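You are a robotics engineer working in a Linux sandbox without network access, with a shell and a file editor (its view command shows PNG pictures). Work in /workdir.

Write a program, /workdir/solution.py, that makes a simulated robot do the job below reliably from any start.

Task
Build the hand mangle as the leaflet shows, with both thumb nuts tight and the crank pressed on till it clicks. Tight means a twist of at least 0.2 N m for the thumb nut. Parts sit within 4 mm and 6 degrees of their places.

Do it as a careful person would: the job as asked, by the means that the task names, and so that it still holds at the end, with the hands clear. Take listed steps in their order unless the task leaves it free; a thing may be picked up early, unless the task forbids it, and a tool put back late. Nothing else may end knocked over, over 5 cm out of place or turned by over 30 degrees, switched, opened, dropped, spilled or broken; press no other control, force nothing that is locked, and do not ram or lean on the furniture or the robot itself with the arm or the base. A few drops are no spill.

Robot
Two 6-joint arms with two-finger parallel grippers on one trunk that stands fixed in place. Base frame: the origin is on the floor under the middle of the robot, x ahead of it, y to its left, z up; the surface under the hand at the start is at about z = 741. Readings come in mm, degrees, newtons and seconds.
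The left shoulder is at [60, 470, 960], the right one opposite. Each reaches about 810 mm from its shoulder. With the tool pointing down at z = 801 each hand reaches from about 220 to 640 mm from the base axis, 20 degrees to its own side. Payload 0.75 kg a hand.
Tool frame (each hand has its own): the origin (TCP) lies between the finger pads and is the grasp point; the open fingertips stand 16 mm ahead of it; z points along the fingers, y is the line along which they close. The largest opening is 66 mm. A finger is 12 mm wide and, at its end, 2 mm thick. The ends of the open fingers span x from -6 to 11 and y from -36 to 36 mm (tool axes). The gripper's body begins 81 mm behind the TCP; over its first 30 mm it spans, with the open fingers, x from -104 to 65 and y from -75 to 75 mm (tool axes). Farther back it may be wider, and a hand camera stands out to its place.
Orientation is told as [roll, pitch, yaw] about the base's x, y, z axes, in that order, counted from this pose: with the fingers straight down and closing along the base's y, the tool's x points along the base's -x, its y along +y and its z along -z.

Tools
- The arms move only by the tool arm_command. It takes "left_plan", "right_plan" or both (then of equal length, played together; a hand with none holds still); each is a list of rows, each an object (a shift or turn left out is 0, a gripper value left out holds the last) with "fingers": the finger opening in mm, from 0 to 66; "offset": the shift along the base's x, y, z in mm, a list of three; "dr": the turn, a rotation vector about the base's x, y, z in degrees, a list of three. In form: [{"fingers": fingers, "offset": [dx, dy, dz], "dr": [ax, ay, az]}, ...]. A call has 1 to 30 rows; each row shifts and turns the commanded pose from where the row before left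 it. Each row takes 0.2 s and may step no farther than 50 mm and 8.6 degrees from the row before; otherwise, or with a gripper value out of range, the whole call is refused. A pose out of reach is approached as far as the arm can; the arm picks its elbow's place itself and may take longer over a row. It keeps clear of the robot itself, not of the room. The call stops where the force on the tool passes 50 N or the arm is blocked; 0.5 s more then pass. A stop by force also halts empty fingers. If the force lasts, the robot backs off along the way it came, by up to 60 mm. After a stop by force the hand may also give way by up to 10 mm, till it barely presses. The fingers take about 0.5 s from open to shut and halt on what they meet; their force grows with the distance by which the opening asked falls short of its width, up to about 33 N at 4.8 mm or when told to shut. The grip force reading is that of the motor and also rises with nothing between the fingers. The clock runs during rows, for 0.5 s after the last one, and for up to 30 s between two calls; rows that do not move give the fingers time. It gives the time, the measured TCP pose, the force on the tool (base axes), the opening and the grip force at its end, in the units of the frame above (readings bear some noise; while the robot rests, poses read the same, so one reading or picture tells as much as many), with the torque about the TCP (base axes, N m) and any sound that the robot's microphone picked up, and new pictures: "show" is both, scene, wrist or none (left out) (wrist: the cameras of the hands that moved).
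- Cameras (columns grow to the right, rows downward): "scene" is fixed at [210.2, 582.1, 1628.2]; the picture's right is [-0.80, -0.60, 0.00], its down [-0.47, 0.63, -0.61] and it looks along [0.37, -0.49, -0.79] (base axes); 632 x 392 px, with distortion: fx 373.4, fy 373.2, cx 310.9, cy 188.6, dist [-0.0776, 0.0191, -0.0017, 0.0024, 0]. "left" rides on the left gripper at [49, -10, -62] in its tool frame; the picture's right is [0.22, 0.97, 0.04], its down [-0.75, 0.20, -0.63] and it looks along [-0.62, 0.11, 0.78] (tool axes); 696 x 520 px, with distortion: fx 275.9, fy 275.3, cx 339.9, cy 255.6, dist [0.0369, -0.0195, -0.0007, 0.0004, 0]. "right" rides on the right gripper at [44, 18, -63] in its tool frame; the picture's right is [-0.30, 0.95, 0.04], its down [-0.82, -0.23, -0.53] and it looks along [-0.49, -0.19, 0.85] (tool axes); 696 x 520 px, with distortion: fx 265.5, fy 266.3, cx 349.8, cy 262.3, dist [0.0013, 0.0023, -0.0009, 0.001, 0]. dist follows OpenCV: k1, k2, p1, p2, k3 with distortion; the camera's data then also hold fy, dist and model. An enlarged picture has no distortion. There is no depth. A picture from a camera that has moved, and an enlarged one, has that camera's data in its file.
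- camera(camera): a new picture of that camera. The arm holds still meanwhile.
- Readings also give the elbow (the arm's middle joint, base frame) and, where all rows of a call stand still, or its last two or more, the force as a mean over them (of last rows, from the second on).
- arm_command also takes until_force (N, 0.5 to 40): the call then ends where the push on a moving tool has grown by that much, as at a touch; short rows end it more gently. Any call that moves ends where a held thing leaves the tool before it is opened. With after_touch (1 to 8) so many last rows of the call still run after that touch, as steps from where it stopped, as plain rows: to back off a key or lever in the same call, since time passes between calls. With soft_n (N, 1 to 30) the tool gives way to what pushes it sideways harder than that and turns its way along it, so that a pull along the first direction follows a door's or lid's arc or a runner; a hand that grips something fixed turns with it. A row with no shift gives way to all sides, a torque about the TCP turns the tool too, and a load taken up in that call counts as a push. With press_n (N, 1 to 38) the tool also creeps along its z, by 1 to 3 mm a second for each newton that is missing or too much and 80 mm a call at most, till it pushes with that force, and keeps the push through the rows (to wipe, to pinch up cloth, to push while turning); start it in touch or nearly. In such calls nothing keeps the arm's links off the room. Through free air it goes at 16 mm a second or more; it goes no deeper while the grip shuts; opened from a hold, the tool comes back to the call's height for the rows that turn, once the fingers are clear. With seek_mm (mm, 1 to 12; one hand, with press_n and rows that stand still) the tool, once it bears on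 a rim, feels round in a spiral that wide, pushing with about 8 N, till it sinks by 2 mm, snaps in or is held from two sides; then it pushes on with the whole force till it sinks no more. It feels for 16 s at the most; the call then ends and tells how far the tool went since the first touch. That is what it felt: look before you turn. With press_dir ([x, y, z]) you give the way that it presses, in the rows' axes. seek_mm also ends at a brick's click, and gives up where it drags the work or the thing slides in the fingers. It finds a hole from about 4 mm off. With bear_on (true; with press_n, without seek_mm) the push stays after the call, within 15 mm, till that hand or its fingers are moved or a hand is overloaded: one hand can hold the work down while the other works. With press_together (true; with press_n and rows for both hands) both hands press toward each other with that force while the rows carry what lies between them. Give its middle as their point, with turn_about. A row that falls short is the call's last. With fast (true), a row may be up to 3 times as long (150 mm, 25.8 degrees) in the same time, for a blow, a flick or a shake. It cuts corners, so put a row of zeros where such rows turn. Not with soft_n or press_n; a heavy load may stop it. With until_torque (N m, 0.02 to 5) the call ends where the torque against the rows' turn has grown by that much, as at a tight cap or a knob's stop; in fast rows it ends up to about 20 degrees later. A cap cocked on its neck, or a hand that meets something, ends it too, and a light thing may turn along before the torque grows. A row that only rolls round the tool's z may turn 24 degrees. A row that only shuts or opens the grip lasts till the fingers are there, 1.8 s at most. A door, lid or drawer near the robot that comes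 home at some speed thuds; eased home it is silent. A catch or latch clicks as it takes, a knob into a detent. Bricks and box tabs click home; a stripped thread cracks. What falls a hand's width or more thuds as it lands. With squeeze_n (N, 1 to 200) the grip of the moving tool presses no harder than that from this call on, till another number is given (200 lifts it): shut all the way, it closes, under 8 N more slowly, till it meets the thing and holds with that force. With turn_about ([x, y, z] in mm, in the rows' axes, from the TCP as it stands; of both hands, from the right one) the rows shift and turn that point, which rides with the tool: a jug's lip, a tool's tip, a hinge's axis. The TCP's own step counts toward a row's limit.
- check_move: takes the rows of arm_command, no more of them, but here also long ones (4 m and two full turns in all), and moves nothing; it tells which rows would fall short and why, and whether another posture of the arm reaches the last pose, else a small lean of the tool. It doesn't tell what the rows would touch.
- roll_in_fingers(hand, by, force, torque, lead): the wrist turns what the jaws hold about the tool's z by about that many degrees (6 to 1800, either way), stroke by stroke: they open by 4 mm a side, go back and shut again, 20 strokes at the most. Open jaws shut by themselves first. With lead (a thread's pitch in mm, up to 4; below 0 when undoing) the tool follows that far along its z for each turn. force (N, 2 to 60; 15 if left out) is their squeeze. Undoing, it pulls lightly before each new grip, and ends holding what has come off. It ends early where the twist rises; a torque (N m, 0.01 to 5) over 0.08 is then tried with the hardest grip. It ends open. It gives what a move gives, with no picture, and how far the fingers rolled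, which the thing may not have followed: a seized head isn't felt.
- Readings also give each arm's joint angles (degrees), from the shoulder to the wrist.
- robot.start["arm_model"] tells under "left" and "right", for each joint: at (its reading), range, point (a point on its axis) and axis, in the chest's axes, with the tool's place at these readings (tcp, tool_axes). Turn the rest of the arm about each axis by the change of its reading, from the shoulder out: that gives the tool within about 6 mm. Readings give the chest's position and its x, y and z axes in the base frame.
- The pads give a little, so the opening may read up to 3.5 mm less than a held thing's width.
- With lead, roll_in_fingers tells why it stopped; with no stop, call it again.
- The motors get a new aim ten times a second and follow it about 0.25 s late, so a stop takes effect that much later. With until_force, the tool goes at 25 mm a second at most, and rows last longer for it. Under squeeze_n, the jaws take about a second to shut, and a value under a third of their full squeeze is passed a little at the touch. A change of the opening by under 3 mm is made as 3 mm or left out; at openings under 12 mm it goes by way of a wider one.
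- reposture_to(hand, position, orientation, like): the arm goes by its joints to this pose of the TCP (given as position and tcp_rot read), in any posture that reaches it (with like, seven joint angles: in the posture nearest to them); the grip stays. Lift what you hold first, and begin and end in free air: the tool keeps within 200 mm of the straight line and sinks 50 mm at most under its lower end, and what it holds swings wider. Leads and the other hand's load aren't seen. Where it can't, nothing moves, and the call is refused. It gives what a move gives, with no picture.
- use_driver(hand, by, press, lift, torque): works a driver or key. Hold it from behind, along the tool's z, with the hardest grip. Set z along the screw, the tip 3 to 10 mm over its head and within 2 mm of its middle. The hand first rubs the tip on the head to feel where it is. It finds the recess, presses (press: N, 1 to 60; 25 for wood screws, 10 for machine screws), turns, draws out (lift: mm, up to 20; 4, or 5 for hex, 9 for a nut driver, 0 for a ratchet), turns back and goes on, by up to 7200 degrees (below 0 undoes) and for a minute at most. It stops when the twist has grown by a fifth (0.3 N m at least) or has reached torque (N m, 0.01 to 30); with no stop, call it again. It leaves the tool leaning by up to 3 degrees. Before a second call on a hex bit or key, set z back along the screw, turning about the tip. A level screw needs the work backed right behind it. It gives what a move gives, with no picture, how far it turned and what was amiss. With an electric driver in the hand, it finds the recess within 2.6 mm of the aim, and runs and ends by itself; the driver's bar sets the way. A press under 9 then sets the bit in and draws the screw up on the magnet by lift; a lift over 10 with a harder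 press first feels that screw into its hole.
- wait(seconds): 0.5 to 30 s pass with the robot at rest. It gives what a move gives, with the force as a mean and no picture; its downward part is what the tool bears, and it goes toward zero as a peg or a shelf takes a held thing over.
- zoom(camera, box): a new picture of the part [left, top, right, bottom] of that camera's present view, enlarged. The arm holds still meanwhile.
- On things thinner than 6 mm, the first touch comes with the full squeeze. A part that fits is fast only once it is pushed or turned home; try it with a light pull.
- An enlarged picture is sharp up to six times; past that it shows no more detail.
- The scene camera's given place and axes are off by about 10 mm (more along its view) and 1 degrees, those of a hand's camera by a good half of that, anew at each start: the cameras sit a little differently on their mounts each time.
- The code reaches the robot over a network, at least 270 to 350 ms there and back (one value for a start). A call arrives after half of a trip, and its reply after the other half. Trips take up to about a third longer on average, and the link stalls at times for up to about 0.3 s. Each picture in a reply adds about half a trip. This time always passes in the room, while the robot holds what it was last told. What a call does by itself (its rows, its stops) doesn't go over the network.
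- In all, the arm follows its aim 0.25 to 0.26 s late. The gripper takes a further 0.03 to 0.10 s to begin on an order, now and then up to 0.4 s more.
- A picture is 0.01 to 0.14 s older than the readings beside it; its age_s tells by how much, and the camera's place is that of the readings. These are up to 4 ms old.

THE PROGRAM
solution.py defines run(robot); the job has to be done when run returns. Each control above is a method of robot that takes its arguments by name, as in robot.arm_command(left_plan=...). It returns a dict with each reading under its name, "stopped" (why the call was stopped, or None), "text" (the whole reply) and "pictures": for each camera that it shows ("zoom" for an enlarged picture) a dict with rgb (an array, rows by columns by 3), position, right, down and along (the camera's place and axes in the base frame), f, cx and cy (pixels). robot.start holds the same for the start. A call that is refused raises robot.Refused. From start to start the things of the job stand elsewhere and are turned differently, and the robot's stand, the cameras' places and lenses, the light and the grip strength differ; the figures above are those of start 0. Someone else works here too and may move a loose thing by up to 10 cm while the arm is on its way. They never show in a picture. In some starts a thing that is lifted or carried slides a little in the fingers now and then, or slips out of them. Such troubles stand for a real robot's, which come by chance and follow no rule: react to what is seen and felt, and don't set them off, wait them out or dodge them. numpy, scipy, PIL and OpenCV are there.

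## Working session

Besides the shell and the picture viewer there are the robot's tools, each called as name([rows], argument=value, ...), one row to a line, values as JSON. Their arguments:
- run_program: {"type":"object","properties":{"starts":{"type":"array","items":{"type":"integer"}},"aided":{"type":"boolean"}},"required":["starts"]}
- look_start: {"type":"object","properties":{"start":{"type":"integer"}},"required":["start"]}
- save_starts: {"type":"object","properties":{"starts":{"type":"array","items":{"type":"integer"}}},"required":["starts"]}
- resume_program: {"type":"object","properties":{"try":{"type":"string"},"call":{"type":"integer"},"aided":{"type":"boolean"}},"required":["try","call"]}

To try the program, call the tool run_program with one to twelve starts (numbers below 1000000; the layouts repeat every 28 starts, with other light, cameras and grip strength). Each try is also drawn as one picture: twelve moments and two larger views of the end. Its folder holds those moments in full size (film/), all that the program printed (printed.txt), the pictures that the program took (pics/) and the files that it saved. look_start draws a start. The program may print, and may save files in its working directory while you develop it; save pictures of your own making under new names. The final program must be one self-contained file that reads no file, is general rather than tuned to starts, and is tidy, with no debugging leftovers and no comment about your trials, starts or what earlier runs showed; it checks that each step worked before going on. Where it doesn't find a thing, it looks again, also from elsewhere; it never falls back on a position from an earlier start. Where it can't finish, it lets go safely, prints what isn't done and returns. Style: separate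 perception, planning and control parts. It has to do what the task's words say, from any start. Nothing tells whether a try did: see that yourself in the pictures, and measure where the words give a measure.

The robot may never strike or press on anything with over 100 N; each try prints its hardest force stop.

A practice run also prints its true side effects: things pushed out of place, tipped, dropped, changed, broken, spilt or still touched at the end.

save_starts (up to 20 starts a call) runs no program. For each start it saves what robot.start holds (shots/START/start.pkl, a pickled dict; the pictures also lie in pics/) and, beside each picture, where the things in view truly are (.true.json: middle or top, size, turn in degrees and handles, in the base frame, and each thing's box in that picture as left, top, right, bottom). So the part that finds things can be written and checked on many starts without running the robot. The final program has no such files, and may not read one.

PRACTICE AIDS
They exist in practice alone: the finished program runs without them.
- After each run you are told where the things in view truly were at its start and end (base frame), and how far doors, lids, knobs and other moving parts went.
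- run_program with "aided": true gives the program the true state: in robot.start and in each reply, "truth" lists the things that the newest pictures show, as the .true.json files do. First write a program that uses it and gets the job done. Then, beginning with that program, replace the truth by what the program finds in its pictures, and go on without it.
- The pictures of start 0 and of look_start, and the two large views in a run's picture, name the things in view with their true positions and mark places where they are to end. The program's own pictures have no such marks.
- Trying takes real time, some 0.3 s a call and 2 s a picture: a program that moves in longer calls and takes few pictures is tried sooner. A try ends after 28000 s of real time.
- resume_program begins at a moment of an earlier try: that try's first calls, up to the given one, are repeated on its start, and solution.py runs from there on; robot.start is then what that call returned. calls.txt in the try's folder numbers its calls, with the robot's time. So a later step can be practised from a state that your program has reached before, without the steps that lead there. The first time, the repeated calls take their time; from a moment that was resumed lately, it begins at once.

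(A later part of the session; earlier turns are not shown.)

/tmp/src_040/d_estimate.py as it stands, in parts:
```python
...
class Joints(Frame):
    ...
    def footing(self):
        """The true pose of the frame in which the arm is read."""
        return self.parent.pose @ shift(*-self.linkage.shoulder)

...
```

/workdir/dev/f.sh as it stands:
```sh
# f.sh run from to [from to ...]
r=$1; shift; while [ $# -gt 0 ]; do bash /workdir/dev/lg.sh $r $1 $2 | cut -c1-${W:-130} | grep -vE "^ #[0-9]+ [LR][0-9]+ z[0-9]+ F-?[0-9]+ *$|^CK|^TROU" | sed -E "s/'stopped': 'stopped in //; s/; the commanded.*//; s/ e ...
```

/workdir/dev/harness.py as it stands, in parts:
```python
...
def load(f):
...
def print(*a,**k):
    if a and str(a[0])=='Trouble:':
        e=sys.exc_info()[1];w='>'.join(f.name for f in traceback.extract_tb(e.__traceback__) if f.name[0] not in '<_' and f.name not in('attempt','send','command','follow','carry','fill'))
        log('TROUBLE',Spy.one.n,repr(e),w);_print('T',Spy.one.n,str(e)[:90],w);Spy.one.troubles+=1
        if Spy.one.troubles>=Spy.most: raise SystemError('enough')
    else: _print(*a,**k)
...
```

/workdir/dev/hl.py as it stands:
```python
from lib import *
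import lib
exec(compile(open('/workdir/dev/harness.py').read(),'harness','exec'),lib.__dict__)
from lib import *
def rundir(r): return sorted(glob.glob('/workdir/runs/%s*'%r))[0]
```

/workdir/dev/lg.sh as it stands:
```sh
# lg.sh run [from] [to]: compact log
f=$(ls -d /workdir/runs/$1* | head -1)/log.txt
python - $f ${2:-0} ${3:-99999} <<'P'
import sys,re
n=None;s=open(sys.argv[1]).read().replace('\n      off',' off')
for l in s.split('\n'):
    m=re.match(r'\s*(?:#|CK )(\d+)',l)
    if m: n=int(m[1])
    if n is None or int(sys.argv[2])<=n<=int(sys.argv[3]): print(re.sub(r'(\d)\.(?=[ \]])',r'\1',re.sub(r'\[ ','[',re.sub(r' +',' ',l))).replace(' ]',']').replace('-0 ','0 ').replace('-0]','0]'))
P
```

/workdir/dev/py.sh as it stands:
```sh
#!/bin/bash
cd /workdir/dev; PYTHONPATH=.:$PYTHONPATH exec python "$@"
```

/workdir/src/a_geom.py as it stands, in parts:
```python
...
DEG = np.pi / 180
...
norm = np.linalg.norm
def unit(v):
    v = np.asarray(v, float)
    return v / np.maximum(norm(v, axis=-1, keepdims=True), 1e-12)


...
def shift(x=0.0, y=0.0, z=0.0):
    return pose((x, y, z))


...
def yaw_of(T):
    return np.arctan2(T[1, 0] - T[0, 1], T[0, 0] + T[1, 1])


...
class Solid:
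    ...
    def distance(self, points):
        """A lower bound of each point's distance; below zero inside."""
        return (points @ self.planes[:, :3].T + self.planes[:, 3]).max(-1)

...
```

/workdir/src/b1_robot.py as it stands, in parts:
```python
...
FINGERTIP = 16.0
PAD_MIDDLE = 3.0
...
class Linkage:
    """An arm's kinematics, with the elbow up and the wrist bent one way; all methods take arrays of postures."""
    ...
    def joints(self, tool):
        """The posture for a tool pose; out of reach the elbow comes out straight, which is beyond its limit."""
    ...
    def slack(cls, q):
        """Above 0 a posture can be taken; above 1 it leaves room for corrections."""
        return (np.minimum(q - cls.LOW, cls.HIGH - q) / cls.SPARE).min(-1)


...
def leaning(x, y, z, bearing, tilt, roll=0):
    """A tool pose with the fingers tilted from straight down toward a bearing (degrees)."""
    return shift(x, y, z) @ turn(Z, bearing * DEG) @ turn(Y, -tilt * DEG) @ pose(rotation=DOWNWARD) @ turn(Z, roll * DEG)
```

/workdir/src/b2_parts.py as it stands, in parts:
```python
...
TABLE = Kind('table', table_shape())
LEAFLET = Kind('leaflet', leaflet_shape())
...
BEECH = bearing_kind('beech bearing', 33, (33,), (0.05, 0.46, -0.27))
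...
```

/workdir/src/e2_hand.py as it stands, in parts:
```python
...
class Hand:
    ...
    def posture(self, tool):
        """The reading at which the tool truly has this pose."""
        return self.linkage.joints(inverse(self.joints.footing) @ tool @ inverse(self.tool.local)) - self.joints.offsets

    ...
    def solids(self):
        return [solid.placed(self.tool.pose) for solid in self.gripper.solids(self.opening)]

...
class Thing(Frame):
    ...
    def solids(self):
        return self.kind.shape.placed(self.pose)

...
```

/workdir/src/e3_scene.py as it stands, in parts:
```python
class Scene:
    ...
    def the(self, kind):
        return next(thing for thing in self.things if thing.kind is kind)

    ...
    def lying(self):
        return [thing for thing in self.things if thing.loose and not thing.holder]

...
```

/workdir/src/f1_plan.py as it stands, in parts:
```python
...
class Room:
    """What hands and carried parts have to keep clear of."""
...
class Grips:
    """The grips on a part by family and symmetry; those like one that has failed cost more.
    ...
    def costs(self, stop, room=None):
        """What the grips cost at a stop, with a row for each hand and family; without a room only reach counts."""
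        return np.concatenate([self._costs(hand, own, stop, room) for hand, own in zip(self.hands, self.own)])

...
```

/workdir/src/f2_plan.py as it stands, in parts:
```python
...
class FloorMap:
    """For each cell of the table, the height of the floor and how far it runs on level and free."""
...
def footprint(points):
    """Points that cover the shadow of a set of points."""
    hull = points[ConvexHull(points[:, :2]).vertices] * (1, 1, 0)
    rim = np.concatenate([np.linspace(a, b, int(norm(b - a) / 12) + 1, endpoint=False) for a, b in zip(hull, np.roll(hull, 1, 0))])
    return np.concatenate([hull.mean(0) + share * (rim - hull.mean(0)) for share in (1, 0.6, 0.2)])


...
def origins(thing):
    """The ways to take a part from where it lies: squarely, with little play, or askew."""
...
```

```bash
cd /workdir; cat src/b2_parts.py
```

```text
# =============================================================================
# Model of the mangle
#
# The base's frame has x to the right and y to the back, as seen from the feed
# side, and its origin in the middle of its underside.
# =============================================================================

POST_X, POST_Y, POST_TOP, AXLE_Y = 117.0, 33.5, 207.0, 5.5
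BOARD, PEG, GROOVE = 6.0, 14.0, 6.35


def base_shape():
    shape = Shape().block((-149.5, -64.5, 1), (149.5, 64.5, 11.5))
    for side in (-1, 1):
        shape.rod((-146, side * 62.5, 9.5), (146, side * 62.5, 9.5), 2.5, sides=0.6, ends=(0, 0), solid=False)
        shape.rod((side * 147.5, -61, 9.5), (side * 147.5, 61, 9.5), 2.5, sides=0.6, ends=(0, 0), solid=False)
        pedestal, pillar, rib = side * POST_X, side * 55, AXLE_Y + side * 31.5
        shape.box((pedestal - 16.85, -14.8, 12), (pedestal + 16.85, 52.7, 44))
        shape.rectangle((pedestal, POST_Y, 44), 7.3, 7.3, 2)
        shape.block((pillar - 7.5, -58.3, 12), (pillar + 7.5, -41.7, 84))
        for x, y in itertools.product((pillar - 6, pillar + 6), (-56.8, -43.2)):
            shape.rod((x, y, 14), (x, y, 82), 2, sides=0.5, ends=(0, 0), solid=False)
        shape.rod((pillar, -50, 84), (pillar, -50, 95), 4, ends=(0.5, 0)).circle((pillar, -50, 97), Z, 2.8, 2)
        shape.box((side * 78.5 - 1.5, -14, 12), (side * 78.5 + 1.5, 26, 17), 0.4, 0, 0.4)
        shape.box((-30, rib - 1.5, 12), (30, rib + 1.5, 17), 0.4, 0, 0.4)
    return shape


def pan_shape():
    def rim(half_x, half_y, radius, z):
        return [(sx * (half_x - radius) + radius * np.cos(angle), sy * (half_y - radius) + radius * np.sin(angle), z)
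                for k, (sx, sy) in enumerate([(1, 1), (-1, 1), (-1, -1), (1, -1)])
                for angle in (k + np.arange(4) / 3) * np.pi / 2]

    shape = Shape().path(rim(75, 28, 4, 19.5), closed=True).path(rim(73.7, 26.7, 2.7, 19.5), 0.5, closed=True)
    shape.path(rim(74.5, 27.5, 4, 1), closed=True).block((-73, -26, 0), (73, 26, 1.5))
    for side in (-1, 1):
        shape.block((-72, side * 27 - 0.8, 1), (72, side * 27 + 0.8, 19))
        shape.block((side * 74 - 0.8, -25, 1), (side * 74 + 0.8, 25, 19))
    return shape


def post_shape():
    shape = Shape().box((-7, -7, 2.5), (7, 7, 172)).rectangle((0, 0, 0), 5.2, 5.2, 0.5).rectangle((0, 0, 175), 5.65, 5.65)
    shape.block((-5.2, -5.2, 0), (5.2, 5.2, 175)).rod((0, 0, 175), (0, 0, 192), 4, ends=(0, 0))
    return shape.rod((0, 0, 192), (0, 0, 195), 4, 3, ends=(0, 2))


def bearing_shape(height, grooves):
    """The origin is under the square hole; grooves names the faces that have one by their heights."""
    shape, groove, radius = Shape(), AXLE_Y - POST_Y, GROOVE
    shape.block((-15, -46, 0), (15, groove - radius, height)).block((-15, groove + radius, 0), (15, 18, height))
    shape.block((-15, -46, radius * (0 in grooves)), (15, 18, height - radius * (height in grooves)))
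    for z, inward in ((0, 1), (height, -1)):
        shape.rectangle((0, 0, z), 7.75, 7.75, 2)
        spans = [(-46, groove - radius), (groove + radius, 18)] if z in grooves else [(-46, 18)]
        for near, far in spans:
            shape.rectangle((0, (near + far) / 2, z), 15, (far - near) / 2)
        for x in (-15, 15):
            arc = [(x, groove + radius * np.cos(a), z + inward * radius * np.sin(a)) for a in np.linspace(0, np.pi, 9)]
            shape.path(arc, z in grooves)
    for x, y in itertools.product((-15, 15), (-46, 18)):
        shape.path([(x, y, 0), (x, y, height)])
    return shape


def roller_shape(right_end):
    shape = Shape().rod((-84.5, 0, 0), (84.5, 0, 0), 22, sides=0.6)
    for side, end in ((-1, 134), (1, right_end)):
        shape.rod((side * 84.5, 0, 0), (side * 100, 0, 0), 9)
        shape.rod((side * 100, 0, 0), (side * (end - 1), 0, 0), 6, sides=1.5, ends=(0.5, 1.5))
    return shape


def spring_shape():
    shape = Shape().rod((0, 0, 1), (0, 0, 27), 14, sides=0.7)
    return shape.circle((0, 0, 27.5), Z, 11.5).circle((0, 0, 0.5), Z, 11.5).block((-1, -1, 0), (1, 1, 28))


def bar_shape():
    shape = Shape().box((-135, -14, 0), (135, 14, 14))
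    for x, z in itertools.product((-POST_X, POST_X), (0, 14)):
        shape.rectangle((x, 0, z), 8, 8, 2)
    return shape


def shelf_shape():
    shape = Shape().box((-70, -24, 0), (70, 24, 15))
    for x, z in itertools.product((-55, 55), (0, 15)):
        shape.circle((x, 0, z), Z, 4.85, 2)
    return shape


def washer_shape():
    shape = Shape().rod((0, 0, 0.5), (0, 0, 3.5), 13).block((-1, -1, 0), (1, 1, 4))
    return shape.circle((0, 0, 3.7), Z, 4.7).circle((0, 0, 0.3), Z, 4.7)


def nut_shape():
    shape = Shape().rod((0, 0, 6.7), (0, 0, 17), 13.9, ends=(1, 0)).rod((0, 0, 0), (0, 0, 18), 9, ends=(0.7, 0))
    return shape.circle((0, 0, 18), Z, 13.2).circle((0, 0, 18), Z, 4.8, 1.5).circle((0, 0, 0), Z, 4.8, 1.5)


def crank_shape():
    """The origin is in the mouth of the socket, x runs along the hub, and the arm hangs down."""
    shape = Shape().rod((0, 0, 0), (21.7, 0, 0), 12).box((14.7, -6.6, -65), (21.2, 6.6, -10), top=0)
    shape.rod((21.2, 0, -57.5), (50, 0, -57.5), 7, 9.7, ends=(1, 0))
    return shape.rod((50, 0, -57.5), (66.2, 0, -57.5), 9.7, 7.2, ends=(0, 1))


def left_board_shape():
    return Shape().box((-140, -165, 0), (140, 165, BOARD), sides=0, foot=0.5)


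def right_board_shape():
    shape = Shape().box((-130, -165, 0), (130, 165, BOARD), 0.6, 0, 0.3).box((88, 118, BOARD), (102, 142, 20))
    for x in (-100, -35):
        shape.box((x - 16, 114, BOARD), (x + 16, 146, 32))
    for x in (30, 95):
        shape.rod((x, -75, BOARD), (x, -75, PEG), 6, sides=0, ends=(0, 0))
    return shape


def leaflet_shape():
    sheet = [(-210, 0, 0), (210, 0, 0), (210, 128, 271), (-210, 128, 271)]
    return Shape().path(sheet, closed=True).body(sheet + [(-210, 200, 0), (210, 200, 0)])


def table_shape():
    """The origin is in the middle of the front edge; the second body is the corner that the washing tub takes up."""
    shape = Shape().path([(-598, 500, 0), (-598, 0, 0), (598, 0, 0), (598, 500, 0)])
    return shape.block((-598, 0, -100), (598, 700, 0)).block((-650, 385, 0), (-300, 700, 140))


@dataclass
class Pinch:
    """A way to hold a part: the fingers close along the axis, their tips some depth beyond the point and maybe aside of it.

    Where the camera then sees only a corner of the part, that may seem higher than it is, by the blur.
    run is how far the faces run on to either side.
    """
    point: tuple
    axis: np.ndarray
    width: float
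    depth: float
    cost: float = 0.0
    aside: float = 0.0
    blur: float = 0.0
    run: float = 40.0


@dataclass(eq=False)
class Kind:
    """What is known of a kind of thing.

    colour is its brightness, red against green, and blue against green: logarithms, with the base's paint as zero.
    downs are the directions that can point down as it rests, the usual one first.
    likenesses are the turns after which it looks nearly the same, and mark is a piece that tells them apart.
    notches are points at which a pad could wedge, and waist lies between the two hands as it is handed over.
    least_match is how well its edges have to match a picture for it to count as seen.
    """
    name: str
    shape: Shape
    colour: tuple = None
    mass: float = 0.0
    downs: tuple = (-Z,)
    symmetries: tuple = (np.eye(4),)
    pinches: tuple = ()
    likenesses: tuple = ()
    mark: Shape = None
    notches: tuple = ()
    waist: tuple = None
    least_match: float = 0.5

    def shown_by(self, fit):
        return fit.match > self.least_match

    def rest(self, down):
        """The pose in which it rests over the origin."""
        T = pose(rotation=Rotation.align_vectors([-Z], [unit(down)])[0].as_matrix())
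        points = apply(T, self.shape.vertices)
        return shift(*-(points.min(0) + points.max(0))[:2] / 2, -points[:, 2].min()) @ T

    def span(self, down):
        """The turn after which it looks the same, resting that way."""
        return 2 * np.pi / sum(angle_between(S[:3, :3] @ down, down) < 0.01 for S in self.symmetries)

    @cached_property
    def axle(self):
        """The axis about which it is round, or zeros."""
        return unit(rotation_vector(self.symmetries[1])) if len(self.symmetries) >= 24 else np.zeros(3)

    def alike(self, T, near):
        """Of the poses that look the same as T, the one that is turned least against another."""
        return max((T @ S for S in self.symmetries), key=lambda option: (option[:3, :3] * near[:3, :3]).sum())

    @cached_property
    def grips(self):
        """A pinch for each family of grips, and the tool's pose in the part's frame by family and symmetry."""
        pinches, poses = [], []
        for pinch, side, angle in itertools.product(self.pinches, (1, -1), np.arange(0, 360, 7.5) * DEG):
            u, v = across(pinch.axis)
            ahead = np.cos(angle) * u + np.sin(angle) * v
            axes = np.c_[np.cross(side * pinch.axis, ahead), side * pinch.axis, ahead]
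            grip = pose(pinch.point, axes) @ shift(pinch.aside - PAD_MIDDLE, 0, pinch.depth - FINGERTIP)
            if any(abs(apply(inverse(grip), notch)[0] - PAD_MIDDLE) < 4 and apply(inverse(grip), notch)[2] < FINGERTIP + 2 for notch in self.notches):
                continue
            if not poses or np.abs(np.array(poses) - grip).max((2, 3)).min() > 1e-3:
                pinches.append(pinch)
                poses.append(np.array(self.symmetries) @ grip)
        return pinches, np.array(poses)


def repeats(axis, count, flip=None, height=0.0):
    """The symmetries of a thing that repeats round an axis, and may also be turned over about another at some height."""
    turns = [turn(axis, 2 * np.pi * k / count) for k in range(count)]
    return turns if flip is None else turns + [T @ turn(flip, np.pi, height * Z) for T in turns]


def bearing_kind(name, height, grooves, colour):
    pinches = [Pinch((0, y, height - 10), X, 30, 4, cost) for y, cost in ((-28, 0.1), (-36, 0.1), (-14, 0.1))]
    pinches += [Pinch((0, -38, height - 7), X, 30, 2, 1), Pinch((0, 7, height - 10), X, 30, 4, 2),
                Pinch((0, -14, 10), X, 30, 4, 1), Pinch((0, -14, height / 2), Z, height, 6, 2)]
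    pinches = [replace(pinch, run=32 - abs(pinch.point[1] + 14)) for pinch in pinches]
    middle, rolls = np.array([0, -14, height / 2]), range(0, 360 // len(grooves), 90 if abs(height - 30) < 5 else 180)
    likenesses = [turn(Y, roll * DEG, middle) @ turn(Z, yaw, middle) for roll in rolls for yaw in (0, np.pi)][1:] + [turn(Z, np.pi)]
    mark = Shape()
    for y in (AXLE_Y - POST_Y - GROOVE, AXLE_Y - POST_Y + GROOVE):
        mark.path([(-13, y, grooves[-1]), (13, y, grooves[-1])])
    return Kind(name, bearing_shape(height, grooves), colour, 0.001 * height, (-Z, Z, X, -X, Y, -Y),
                repeats(Z, 1, Y if len(grooves) == 2 else None, height / 2), pinches, likenesses, mark,
                [(0, AXLE_Y - POST_Y, z) for z in grooves], (0, -14, height - 10))


TABLE = Kind('table', table_shape())
LEAFLET = Kind('leaflet', leaflet_shape())
LEFT_BOARD = Kind('left board', left_board_shape(), symmetries=repeats(Z, 2))
RIGHT_BOARD = Kind('right board', right_board_shape())
BOARDS = (RIGHT_BOARD, LEFT_BOARD)
FLOORS = (TABLE, *BOARDS)
FIXTURES = (LEAFLET, *FLOORS)
BASE = Kind('base', base_shape(), (0, 0, 0), pinches=[Pinch((x, y, 33), X, 33.7, 5, 2 - y / 14) for x in (-POST_X, POST_X) for y in (-4, 12, 28)])
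FLAT = (BASE, *FIXTURES)
PAN = Kind('drip pan', pan_shape(), (-0.15, 0.29, 0.02), 0.05, (-Z, Z, Y), repeats(Z, 2),
           [Pinch((0, 0, 14), Y, 56, 4), Pinch((74.3, 0, 16), X, 2, 4, 11, blur=3.5)])
POST = Kind('square post', post_shape(), (-0.2, 0.38, -0.14), 0.1, (-Z, X), repeats(Z, 4),
            [Pinch((0, 0, z), X, 14, 8, cost) for z, cost in ((160, 0.5), (130, 0.2), (100, 0))] + [Pinch((0, 0, 110), X, 14, 3, 2)],
            waist=(0, 0, 130))
BEECH = bearing_kind('beech bearing', 33, (33,), (0.05, 0.46, -0.27))
RED = bearing_kind('red bearing', 44, (0, 44), (-0.55, 1.02, -0.07))
BLACK = bearing_kind('black bearing', 23, (0,), (-0.55, 0.27, 0.08))
LONG_ROLLER = Kind('long axle roller', roller_shape(162), (0.5, 0.28, 0), 0.53, (-Z,), repeats(X, 24),
                   [Pinch((x, 0, 0), Y, 44, 10, abs(x) / 8) for x in (-15, 0, 15)],
                   [turn(Z, np.pi)], Shape().rod((138, 0, 0), (161, 0, 0), 6, ends=(0, 1)), least_match=0.43)
SHORT_ROLLER = Kind('short axle roller', roller_shape(134), (0.5, 0.28, 0), 0.5, (-Z,), repeats(X, 24, Z),
                    [Pinch((x, 0, 0), Y, 44, 10, x / 8) for x in (0, 15)], least_match=0.43)
ROLLERS = (LONG_ROLLER, SHORT_ROLLER)
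SPRING = Kind('pressure spring', spring_shape(), (-0.17, 0.3, 0.06), 0.02, (-Z, X), repeats(Z, 24, X, 14),
              [Pinch((0, 0, 14), X, 28, 7)], least_match=0.38)
BAR = Kind('top bar', bar_shape(), (-0.15, -0.02, -0.01), 0.1, (-Z, Y), repeats(Z, 2, X, 7),
           [Pinch((x, 0, 7), Y, 28, 3, (x / 40) ** 2) for x in (0, 25, 50, 75)])
WASHER = Kind('washer', washer_shape(), (0.3, 0.42, -0.75), 0.01, (-Z,), repeats(Z, 24, X, 2),
              [Pinch((0, 0, 2), X, 26, 4), *(Pinch((0, 0, 2), X, 26, 1.5, 1 + abs(aside) / 4, aside) for aside in (0, -4.5, 4.5))])
NUT = Kind('thumb nut', nut_shape(), (-0.5, 0.27, 0.09), 0.02, (-Z, Z, X), repeats(Z, 24),
           [Pinch((0, 0, 12), X, 27, 5)], [turn(X, np.pi, 9 * Z)], Shape().circle((0, 0, 0), Z, 9), least_match=0.43)
SHELF = Kind('feed shelf', shelf_shape(), (0.3, 0.41, -0.23), 0.06, (-Z, Y), repeats(Z, 2, X, 7.5),
             [Pinch((x, 0, 8), Y, 48, 2, abs(x) / 40) for x in (-50, -25, 0, 25, 50)])
CRANK = Kind('crank', crank_shape(), (-0.25, 0.05, 0), 0.04, ((-0.03, -1, -0.07), (-0.03, 1, -0.07), (-0.96, 0, -0.27)),
             pinches=[Pinch((18, 0, -28), X, 6.5, 5), Pinch((18, 0, -35), X, 6.5, 5, 1), Pinch((6, 0, 0), Z, 24, 4, 6),
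                      *(Pinch((47, 0, -57.5), axis, 19, 5, 14) for axis in (Y, Z, unit(Y + Z), unit(Y - Z)))])
STOCK = [LEAFLET, *BOARDS, POST, POST, LONG_ROLLER, SHORT_ROLLER, BAR, PAN, SHELF, *2 * [RED, BEECH, BLACK, WASHER, NUT, SPRING], CRANK]


@dataclass(eq=False)
class Seat:
    """Where a part goes on the base, and the shift that would take it just clear of there.

    guide is the kind of part that it meets first. entries are the poses, against its place, in which it can be let go,
    and spare is how far short of them will do.
    """
    kind: Kind
    place: np.ndarray
    way: np.ndarray
    guide: Kind = None
    entries: tuple = (np.eye(4),)
    spare: float = 2.0


def leaflet_steps():
    """The seats of each step, in the leaflet's order."""
    def pair(kind, z, *entry):
        return [Seat(kind, shift(x, POST_Y, z), (POST_TOP + 1 - z) * Z, POST, *entry) for x in (-POST_X, POST_X)]

    def roller(kind, z, bearing):
        return [Seat(kind, shift(0, AXLE_Y, z), 9 * Z, bearing)]

    pan = Seat(PAN, shift(0, AXLE_Y, 12), 5 * Z, spare=1.3)
    posts = [Seat(POST, shift(x, POST_Y, 12), 32 * Z, spare=3) for x in (-POST_X, POST_X)]
    bar = Seat(BAR, shift(0, POST_Y, 172.5), (POST_TOP - 171) * Z, POST)
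    crank = Seat(CRANK, shift(149.5, AXLE_Y, 77.3), 13 * X, LONG_ROLLER, [turn(X, angle * DEG) for angle in range(-150, 181, 30)], 5)
    shelf = Seat(SHELF, shift(0, -50, 84), 13 * Z, None, [shift(z=4) @ turn(X, 12 * DEG)])
    return [[pan], posts, pair(BEECH, 44.5), roller(LONG_ROLLER, 77.3, BEECH), pair(RED, 77.5), roller(SHORT_ROLLER, 121.3, RED),
            pair(BLACK, 121.5), pair(SPRING, 144.5, [shift(z=2)], 6), [bar], pair(WASHER, 186.5, [shift(z=3)], 6),
            pair(NUT, 190.5, [shift(z=7)], 3.5), [crank], [shelf]]
```

```bash
cd /workdir/dev; cat ed.py; cat ../runs/055_start35/printed.txt | cut -c1-150; grep ^CK ../runs/055_start35/log.txt | tr '\n' ';' | cut -c1-600; echo; grep -h "PICK beech" ../runs/041_start7/log.txt ../runs/055_start35/log.txt | cut -c1-170; ls ../runs/055_start35/film
```

```text
def sub(f,a,b):
    f='/workdir/src/'+f if not f.startswith('/') else f
    import glob;f=glob.glob(f+'*')[0]
    s=open(f).read();assert s.count(a)==1,(f,a,s.count(a));open(f,'w').write(s.replace(a,b))
def between(f,a,b,new):
    "replace from the start of a up to (not including) b; b None = end of file"
    import glob;f=glob.glob('/workdir/src/'+f+'*')[0]
    s=open(f).read();assert s.count(a)==1,(f,a,s.count(a));i=s.index(a);j=len(s) if b is None else s.index(b,i+1)
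    open(f,'w').write(s[:i]+new+s[j:])
T 273 no hand can bring the beech bearing to its place clear_way
T 310 no hand can bring the beech bearing to its place clear_way
T 344 no hand can bring the beech bearing to its place clear_way
T 378 no hand can bring the beech bearing to its place clear_way
T 412 no hand can bring the beech bearing to its place clear_way
T 446 no hand can bring the beech bearing to its place clear_way
T 480 no hand can bring the beech bearing to its place clear_way
["a beech bearing isn't in its place", "a long axle roller isn't in its place", "a red bearing isn't in its place"]
calls 480 time 950.7 cpu 137 MB 326
CK 0 survey;CK 36 make_room;CK 36 beech;CK 52 nut;CK 69 nut;CK 86 shelf;CK 128 pan;CK 155 post;CK 205 post;CK 238 beech;CK 273 beech;CK 273 survey;CK 310 beech;CK 310 survey;CK 344 beech;CK 344 survey;CK 378 beech;CK 378 survey;CK 412 beech;CK 412 survey;CK 446 beech;CK 446 survey;CK 480 beech;CK 480 end;

PICK beech left pinch (0, -36, 23) skew [0. 0.] lean 7/7 from [355.4 -30.6 746.8] to [441.9 609.  746.8] table t71
PICK beech left pinch (0, -36, 23) skew [0. 0.] lean 29/30 from [442.3 608.4 746.3] to [530.4 168.6 791.6] seat t467
PICK beech right pinch (0, 7, 23) skew [20. 12.] lean 45/45 from [ 757.7 -260.7  746.6] to [ 594.  -476.   747.1] table t524
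PICK beech right pinch (0, -36, 23) skew [0. 0.] lean 29/30 from [ 595.1 -473.   747. ] to [461.1 -54.5 791.6] seat t559
PICK beech left pinch (0, -36, 23) skew [0. 0.] lean 7/7 from [354.6 -30.  747.6] to [427.9 609.  747.4] table t69
PICK beech left pinch (0, -36, 23) skew [0. 0.] lean 30/30 from [428.5 609.4 746.8] to [527.4 168.3 791.5] seat t482
00_0s.png
01_27s.png
02_67s.png
03_122s.png
04_161s.png
05_208s.png
06_309s.png
07_397s.png
08_492s.png
09_607s.png
10_852s.png
11_951s.png
```

```bash
cd /workdir/dev; cat > /tmp/a.py <<'E'
from hl import *
job=load(rundir('055_start35')+'/ck_0273.pkl');S=job.scene
t=[t for t in S.lying() if t.kind is BEECH][0]
print(t.pose,t.middle,yaw_of(t.pose)/DEG,S.level)
print([(o.kind.name,o.middle) for o in S.things if norm((o.middle-t.middle)[:2])<260 and o is not t])
L=S.the(LEAFLET);print(L.solids[0].vertices)
print(S.the(TABLE).solids[0].vertices)
h=S.hands['right'];print(h.joints.offsets/DEG,h.joints.footing[:3,3])
g=Grips(S,t);room=Room(S,t)
for st in origins(t):
    a=g.costs(st).min();b=g.costs(st,room).min()
    print(np.array(st.skew)/DEG,round(st.toll,1),a.round(1),b.round(1),end=' | ')
print()
hand=h;thing=t;scene=S
room, out = Room(scene, thing), (thing.middle - hand.linkage.shoulder) * (1, 1, 0)
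floor, shadow, pull = FloorMap(scene, room.bodies), footprint(thing.skin), unit(out) * np.sign(450 - norm(out))
plumb = thing.middle - 6 * pull + np.arange(40, -20, -0.5)[:, None] * Z
spots = plumb[np.min([solid.distance(plumb) for solid in thing.solids], 0) < 0]
print(norm(out),spots[0])
for tilt in range(30,76,3):
    T=leaning(*spots[0], np.arctan2(out[1], out[0]) / DEG, tilt,0) @ shift(-PAD_MIDDLE, 0, -FINGERTIP)
    print(tilt,hand.posture(T)/DEG,Linkage.slack(hand.posture(T)).round(2))
print(S.hands['right'].linkage.shoulder)
import pickle
st=pickle.load(open('/workdir/shots/0/start.pkl','rb'));print(st['arm_model']['right']['range'])
E
./py.sh /tmp/a.py
```

```text
[[  -0.    -1.    -0.   758.1]
 [   1.    -0.    -0.  -260.2]
 [   0.    -0.     1.   746.6]
 [   0.     0.     0.     1. ]] [ 772.1 -260.7  763.1] 90.24317304496968 747.0138866185366
[('black bearing', array([639.6, -83.2, 757.9])), ('pressure spring', array([ 530.9, -318.4,  766.9])), ('crank', array([ 610.7, -376.4,  763.3])), ('red bearing', array([ 533.6, -218.7,  775. ]))]
[[ 716.6  221.6  747.2]
 [ 682.6 -197.   747.1]
 [ 810.2 -207.4 1018.1]
 [ 844.2  211.2 1018.2]
 [ 916.   205.5  747.2]
 [ 882.  -213.2  747.1]]
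[[ 349.3  669.   647. ]
 [ 349.3  669.   747. ]
 [1046.   601.5  647.1]
 [1046.   601.5  747.1]
 [ 234.  -521.5  647.1]
 [ 234.  -521.5  747.1]
 [ 930.7 -589.   647.1]
 [ 930.7 -589.   747.1]]
[-0.8  0.5 -0.3  0.6  0.1 -3.4] [2.2 1.7 1.1]
[0. 0.] 0.0 3.0 inf | [0. 0.] 2 3.0 inf | [  0. -12.] 6.0 inf inf | [ 0. 12.] 6.0 4.7 inf | [  0. -22.] 8.4 inf inf | [ 0. 22.] 8.4 inf inf | [-20.   0.] 6.0 inf inf | [-20. -12.] 7.0 inf inf | [-20.  12.] 7.0 inf inf | [-20. -22.] 9.4 inf inf | [-20.  22.] 9.4 inf inf | [20.  0.] 6.0 inf inf | [ 20. -12.] 7.0 inf inf | [20. 12.] 7.0 inf inf | [ 20. -22.] 9.4 inf inf | [20. 22.] 9.4 inf inf | [-38.   0.] 8.6 inf inf | [-38. -12.] 9.6 inf inf | [-38.  12.] 9.6 inf inf | [-38. -22.] 12.0 inf inf | [-38.  22.] 12.0 inf inf | [38.  0.] 8.6 inf inf | [ 38. -12.] 9.6 inf inf | [38. 12.] 9.6 inf inf | [ 38. -22.] 12.0 inf inf | [38. 22.] 12.0 inf inf | 
742.246155153047 [ 777.9 -259.   779.6]
30 [17.1 77.8 11.5 -0.6 60.5  3.4] -2.44
33 [17.1 78.3 11.5 -0.6 57.   3.4] -2.57
36 [17.1 78.9 11.5 -0.6 53.4  3.4] -2.71
39 [17.1 79.5 11.5 -0.6 49.8  3.3] -2.87
42 [17.1 80.2 11.5 -0.6 46.1  3.3] -3.05
45 [17.1 71.8 29.9 -0.6 33.1  3.3] -0.96
48 [17.1 69.  37.3 -0.6 25.5  3.3] -0.25
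51 [17.1 67.3 42.6 -0.5 19.   3.3] 0.18
54 [17.1 66.1 46.7 -0.5 12.9  3.2] 0.47
57 [17.1 65.5 50.1 -0.3  7.3  3. ] -0.25
60 [17.1 65.1 52.8  0.7  1.9  2. ] -1.02
63 [  17.1   65.1   55.   178.4    3.1 -175.7] -1.68
66 [  17.1   65.4   56.7  179.     8.  -176.2] -1.74
69 [  17.1   65.9   57.9  179.1   12.8 -176.4] -1.76
72 [  17.1   66.6   58.8  179.1   17.4 -176.4] -1.77
75 [  17.1   67.5   59.3  179.2   21.8 -176.5] -1.77
[  60.  -470.1  960.1]
[[-175.0, 175.0], [-104.0, 70.0], [0.0, 0.0], [2.0, 178.0], [-175.0, 175.0], [-105.0, 126.0], [-175.0, 175.0]]
```

View /workdir/runs/055_start35/film/11_951s.png

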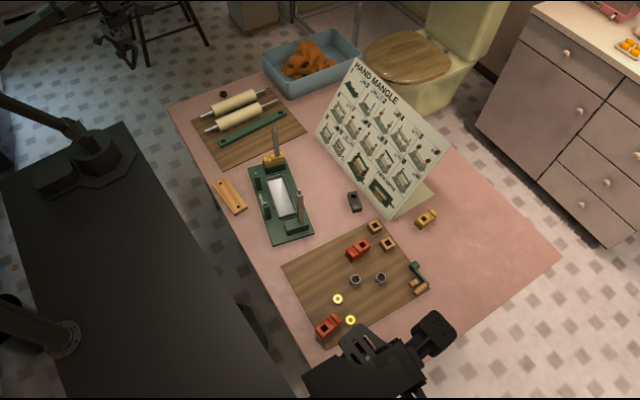

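```bash
cd /workdir/dev; W=170 bash f.sh 055_start33 672 700; cat ../runs/055_start33/printed.txt | cut -c1-150
```

```text
 #672 base 71/130 | bar* 84/321 d1.2,0.5 | short 42/106
 arrived False h 10.8 [3 0.7 10.8 0.5 -0.7 0]
 #673 L15 z939 F-3 off 1.6,0.4,-1.1
 #674 base 72/127 | bar* 89/316 | short 26/117
 arrived False h 5.8 [-0.8 0.9 5.8 -0.1 0.6 0.1]
 #675 L2 z931 F2 off 1.0,0.4,1.5
 #676 base 73/126 | bar* 89/315 | post 62/27 d1.0,0.1 | short 21/126
 arrived True h -2.7 [-0.3 1.3 -2.7 -0.3 0 0.1]
 arrived True h -2.7 [-0.3 1.3 -2.7 -0.3 0 0.1]
 #678 L1 z935 F-2 w32.4 
 #679 L6 z991 F-3 off -0.2,0.7,1.8
 #680 base 79/177 | bar 78>84/268 d2.9,0.5 | post 42/68
 seated [-0.3 1.7 -2 0 0.5 0]
PICK washer right pinch (0, 0, 2) skew [0 0] lean 1/0 from [370.2 -300.2 757.6] to [328 42 743] table t1231
 #682 R1 z1096 F0 w39.6 
 #684 washer 71>72/117 d1.0,0.3 | washer 69/118
 #685 R4 z805 F2 off 1.6,-1.1,1.0
 #686 washer 63/150 | washer 64/160 d0.5,0.8
 #687 R5 z771 F3 off -1.1,-0.7,-3.4
 #688 R1 z771 F1 w23.0 
 #689 R4 z804 F-5 off 1.4,-0.3,0.1
 #690 washer* 71/122 | washer 64/158
 #691 washer* 68/120 | washer 64/158
 #693 R5 z760 F3 off -0.9,-1.3,-0.3
 #695 R1 z760 F2 w40.1 
 #696 R6 z821 F-6 off 0.5,-0.6,0.9
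 #698 R1 z1097 F-2 w66.0 

T 100 stopped in row 5 (left hand): the held thing left the tool; the commanded pose is now the  pick>glide>push
T 690 no hand gets a useful hold of the washer 
T 691 no hand gets a useful hold of the washer 
T 1072 the right camera doesn't show the crank in its place pick>reach_for>close_in>look
[]
calls 1232 time 2400.1 cpu 383 MB 379
```

```bash
cd /workdir/dev; W=150 bash f.sh 055_start72 212 229 258 273 594 615 1090 1099
```

```text
 #212 base 71>70/327 | pan* 67/579
 #213 L6 z789 F0 offR 1.3,1.4,-2.1
 #214 base 75/284 | pan* 65/578
 miss 3.0 h 1.6 1.6,2.1,-0.0
 #215 L5 z791 F1 offR 0.0,-0.6,-0.2
 #216 base 74/334 | pan* 65/578
 miss 2.4 h 0.8 -1.4,1.4,0.0
 #217 L5 z790 F2 offR -0.3,2.4,-1.2
 #218 base 66/372 | pan* 65/581
 miss 3.4 h 1.9 -1.2,3.1,0.0
 #219 L2 z782 F4 off 0.1,-1.5,3.8
 #220 base 80/268 | pan* 68>73/578
 arrived True h -0.1 [0.8 0.5 -0.1 0.1 0.1 -0.1]
 arrived True h -0.1 [0.8 0.5 -0.1 0.1 0.1 -0.1]
 #222 L1 z791 F-3 w61.2 
 #223 L6 z844 F-4 off 2.3,-1.3,0.6
 #224 base 70/439 | pan 76>84/575 d4.1,3.1
 #227 base 70/470 d0.8,0.3 | pan 69/684 d1.6,1.7
 #229 base 73/449 | pan 78/641 d1.4,1.7

 #258 R1 z780 F-3 w61.2 
 #259 R6 z841 F-4 off 1.8,0.1,1.2
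 #260 base 86/442 | pan 85/498 d1.7,0.8
 seated [-1 1.1 -0.8 -0.1 0.7 0.2]
PICK post right pinch (0, 0, 100) skew [0 0] lean 29/30 from [590.1 -330.3 749.2] to [459.7 78.4 755.2] seat t532
 #261 R1 z842 F-5 w28.2 
 #263 post 78>80/353 d3.6,2.9 | post 65/255 d1.2,0.3
 #264 R4 z894 F3 off -0.5,1.3,1.2
 #265 post 75>76/465 d1.2,2.1 | post 54/283 d0.6,1.5
 #266 R5 z867 F1 off -1.0,-0.6,0.1
 #267 R1 z867 F7 w14.3 
 #268 R7 z868 F0 off -0.2,-4.3,1.9
 #269 R2 z876 F-1 off 0.2,-6.4,-3.0 r0.8
 #270 R2 z884 F-2 off 0.6,-13.5,-3.0 r1.3
 #271 R3 z885 F-2 off 0.7,-15.5,-11.9 r1.2
 #272 R3 z872 F0 off 1.3,-5.6,5.8
 #273 R1 z871 F-2 w27.2 

 #594 L1 z881 F4 off -0.1,-0.7,7.3 r1.3
 #595 L3 z881 F7 off -0.3,-1.0,7.2 r1.4
 #597 L1 z882 F-3 w49.3 
 #598 L1 z882 F1 w43.5 
 #599 base 75/251 | short* 79>78/305 d2.5,0.9 | pan 64/169 d0.9,0.2 | red 71/41 | beech 84/34 | long 81/144
 arrived False h 4.2 [3.4 -3.9 4.1 1.3 0.1 0.1]
 #600 L5 z881 F6 off -10.2,-6.4,8.1 r1.1
 #602 L1 z884 F-4 w49.3 
 #603 L1 z884 F0 w43.2 
 #604 base 79/247 | short* 74/307 d2.5,0.9 | pan 72/162 | red 66/44 | long 86/142
 arrived False h 5.6 [4.9 -3.2 5.6 0.3 0.4 0]
 #605 L7 z883 F12 off -12.5,-11.7,9.2 r1.9
 #607 L1 z883 F-4 w49.3 
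 #608 L1 z884 F0 w43.2 
 #609 base 78/237 | short* 75>76/302 d1.7,2.4 | pan 65/159 | red 80/33 | beech 85/34 | long 85/146
 arrived False h 5.9 [5.9 -4.9 5.8 0.9 0.8 0]
 #610 L9 z883 F11 off -17.3,-14.0,9.8 r1.7
 #612 L1 z885 F-2 w49.3 
 #613 L1 z885 F0 w43.2 
 #614 base 79/230 | short* 75/307 d2.2,2.2 | pan 58/155 | red 85/29 | beech 83/33 | long 83/143
 arrived False h 6.2 [6.4 -5.3 6.1 0.7 0.8 0]
 arrived False h 6.2 [6.4 -5.3 6.1 0.7 0.8 0]
 #615 L3 z893 F-10 off -11.1,-0.7,-12.7 r1.8

 #1090 R1 z960 F-2 {'until_torque': 0.6} 
 #1091 R1 z961 F-1 w45.2 
PICK crank right pinch (18, 0, -28) skew [0 12] lean 3/37 from [208.1 -412.1 752.8] to [351.1 -166.2 820.8] seat t2053
 #1093 R1 z1110 F2 w24.1 
 #1095 crank 81/335 d2.6,1.0 
 #1096 R3 z792 F3 off -0.3,0.2,-0.1
 #1097 crank 76>77/402 d0.8,0.4 
 #1098 R5 z775 F4 off 1.7,-0.4,13.9
 #1099 R6 z851 F-4 off 2.2,-0.9,13.9
PICK crank right pinch (18, 0, -28) skew [0 -12] lean 4/52 from [209.9 -412.7 752.7] to [351.1 -166.2 820.8] seat t2065
```

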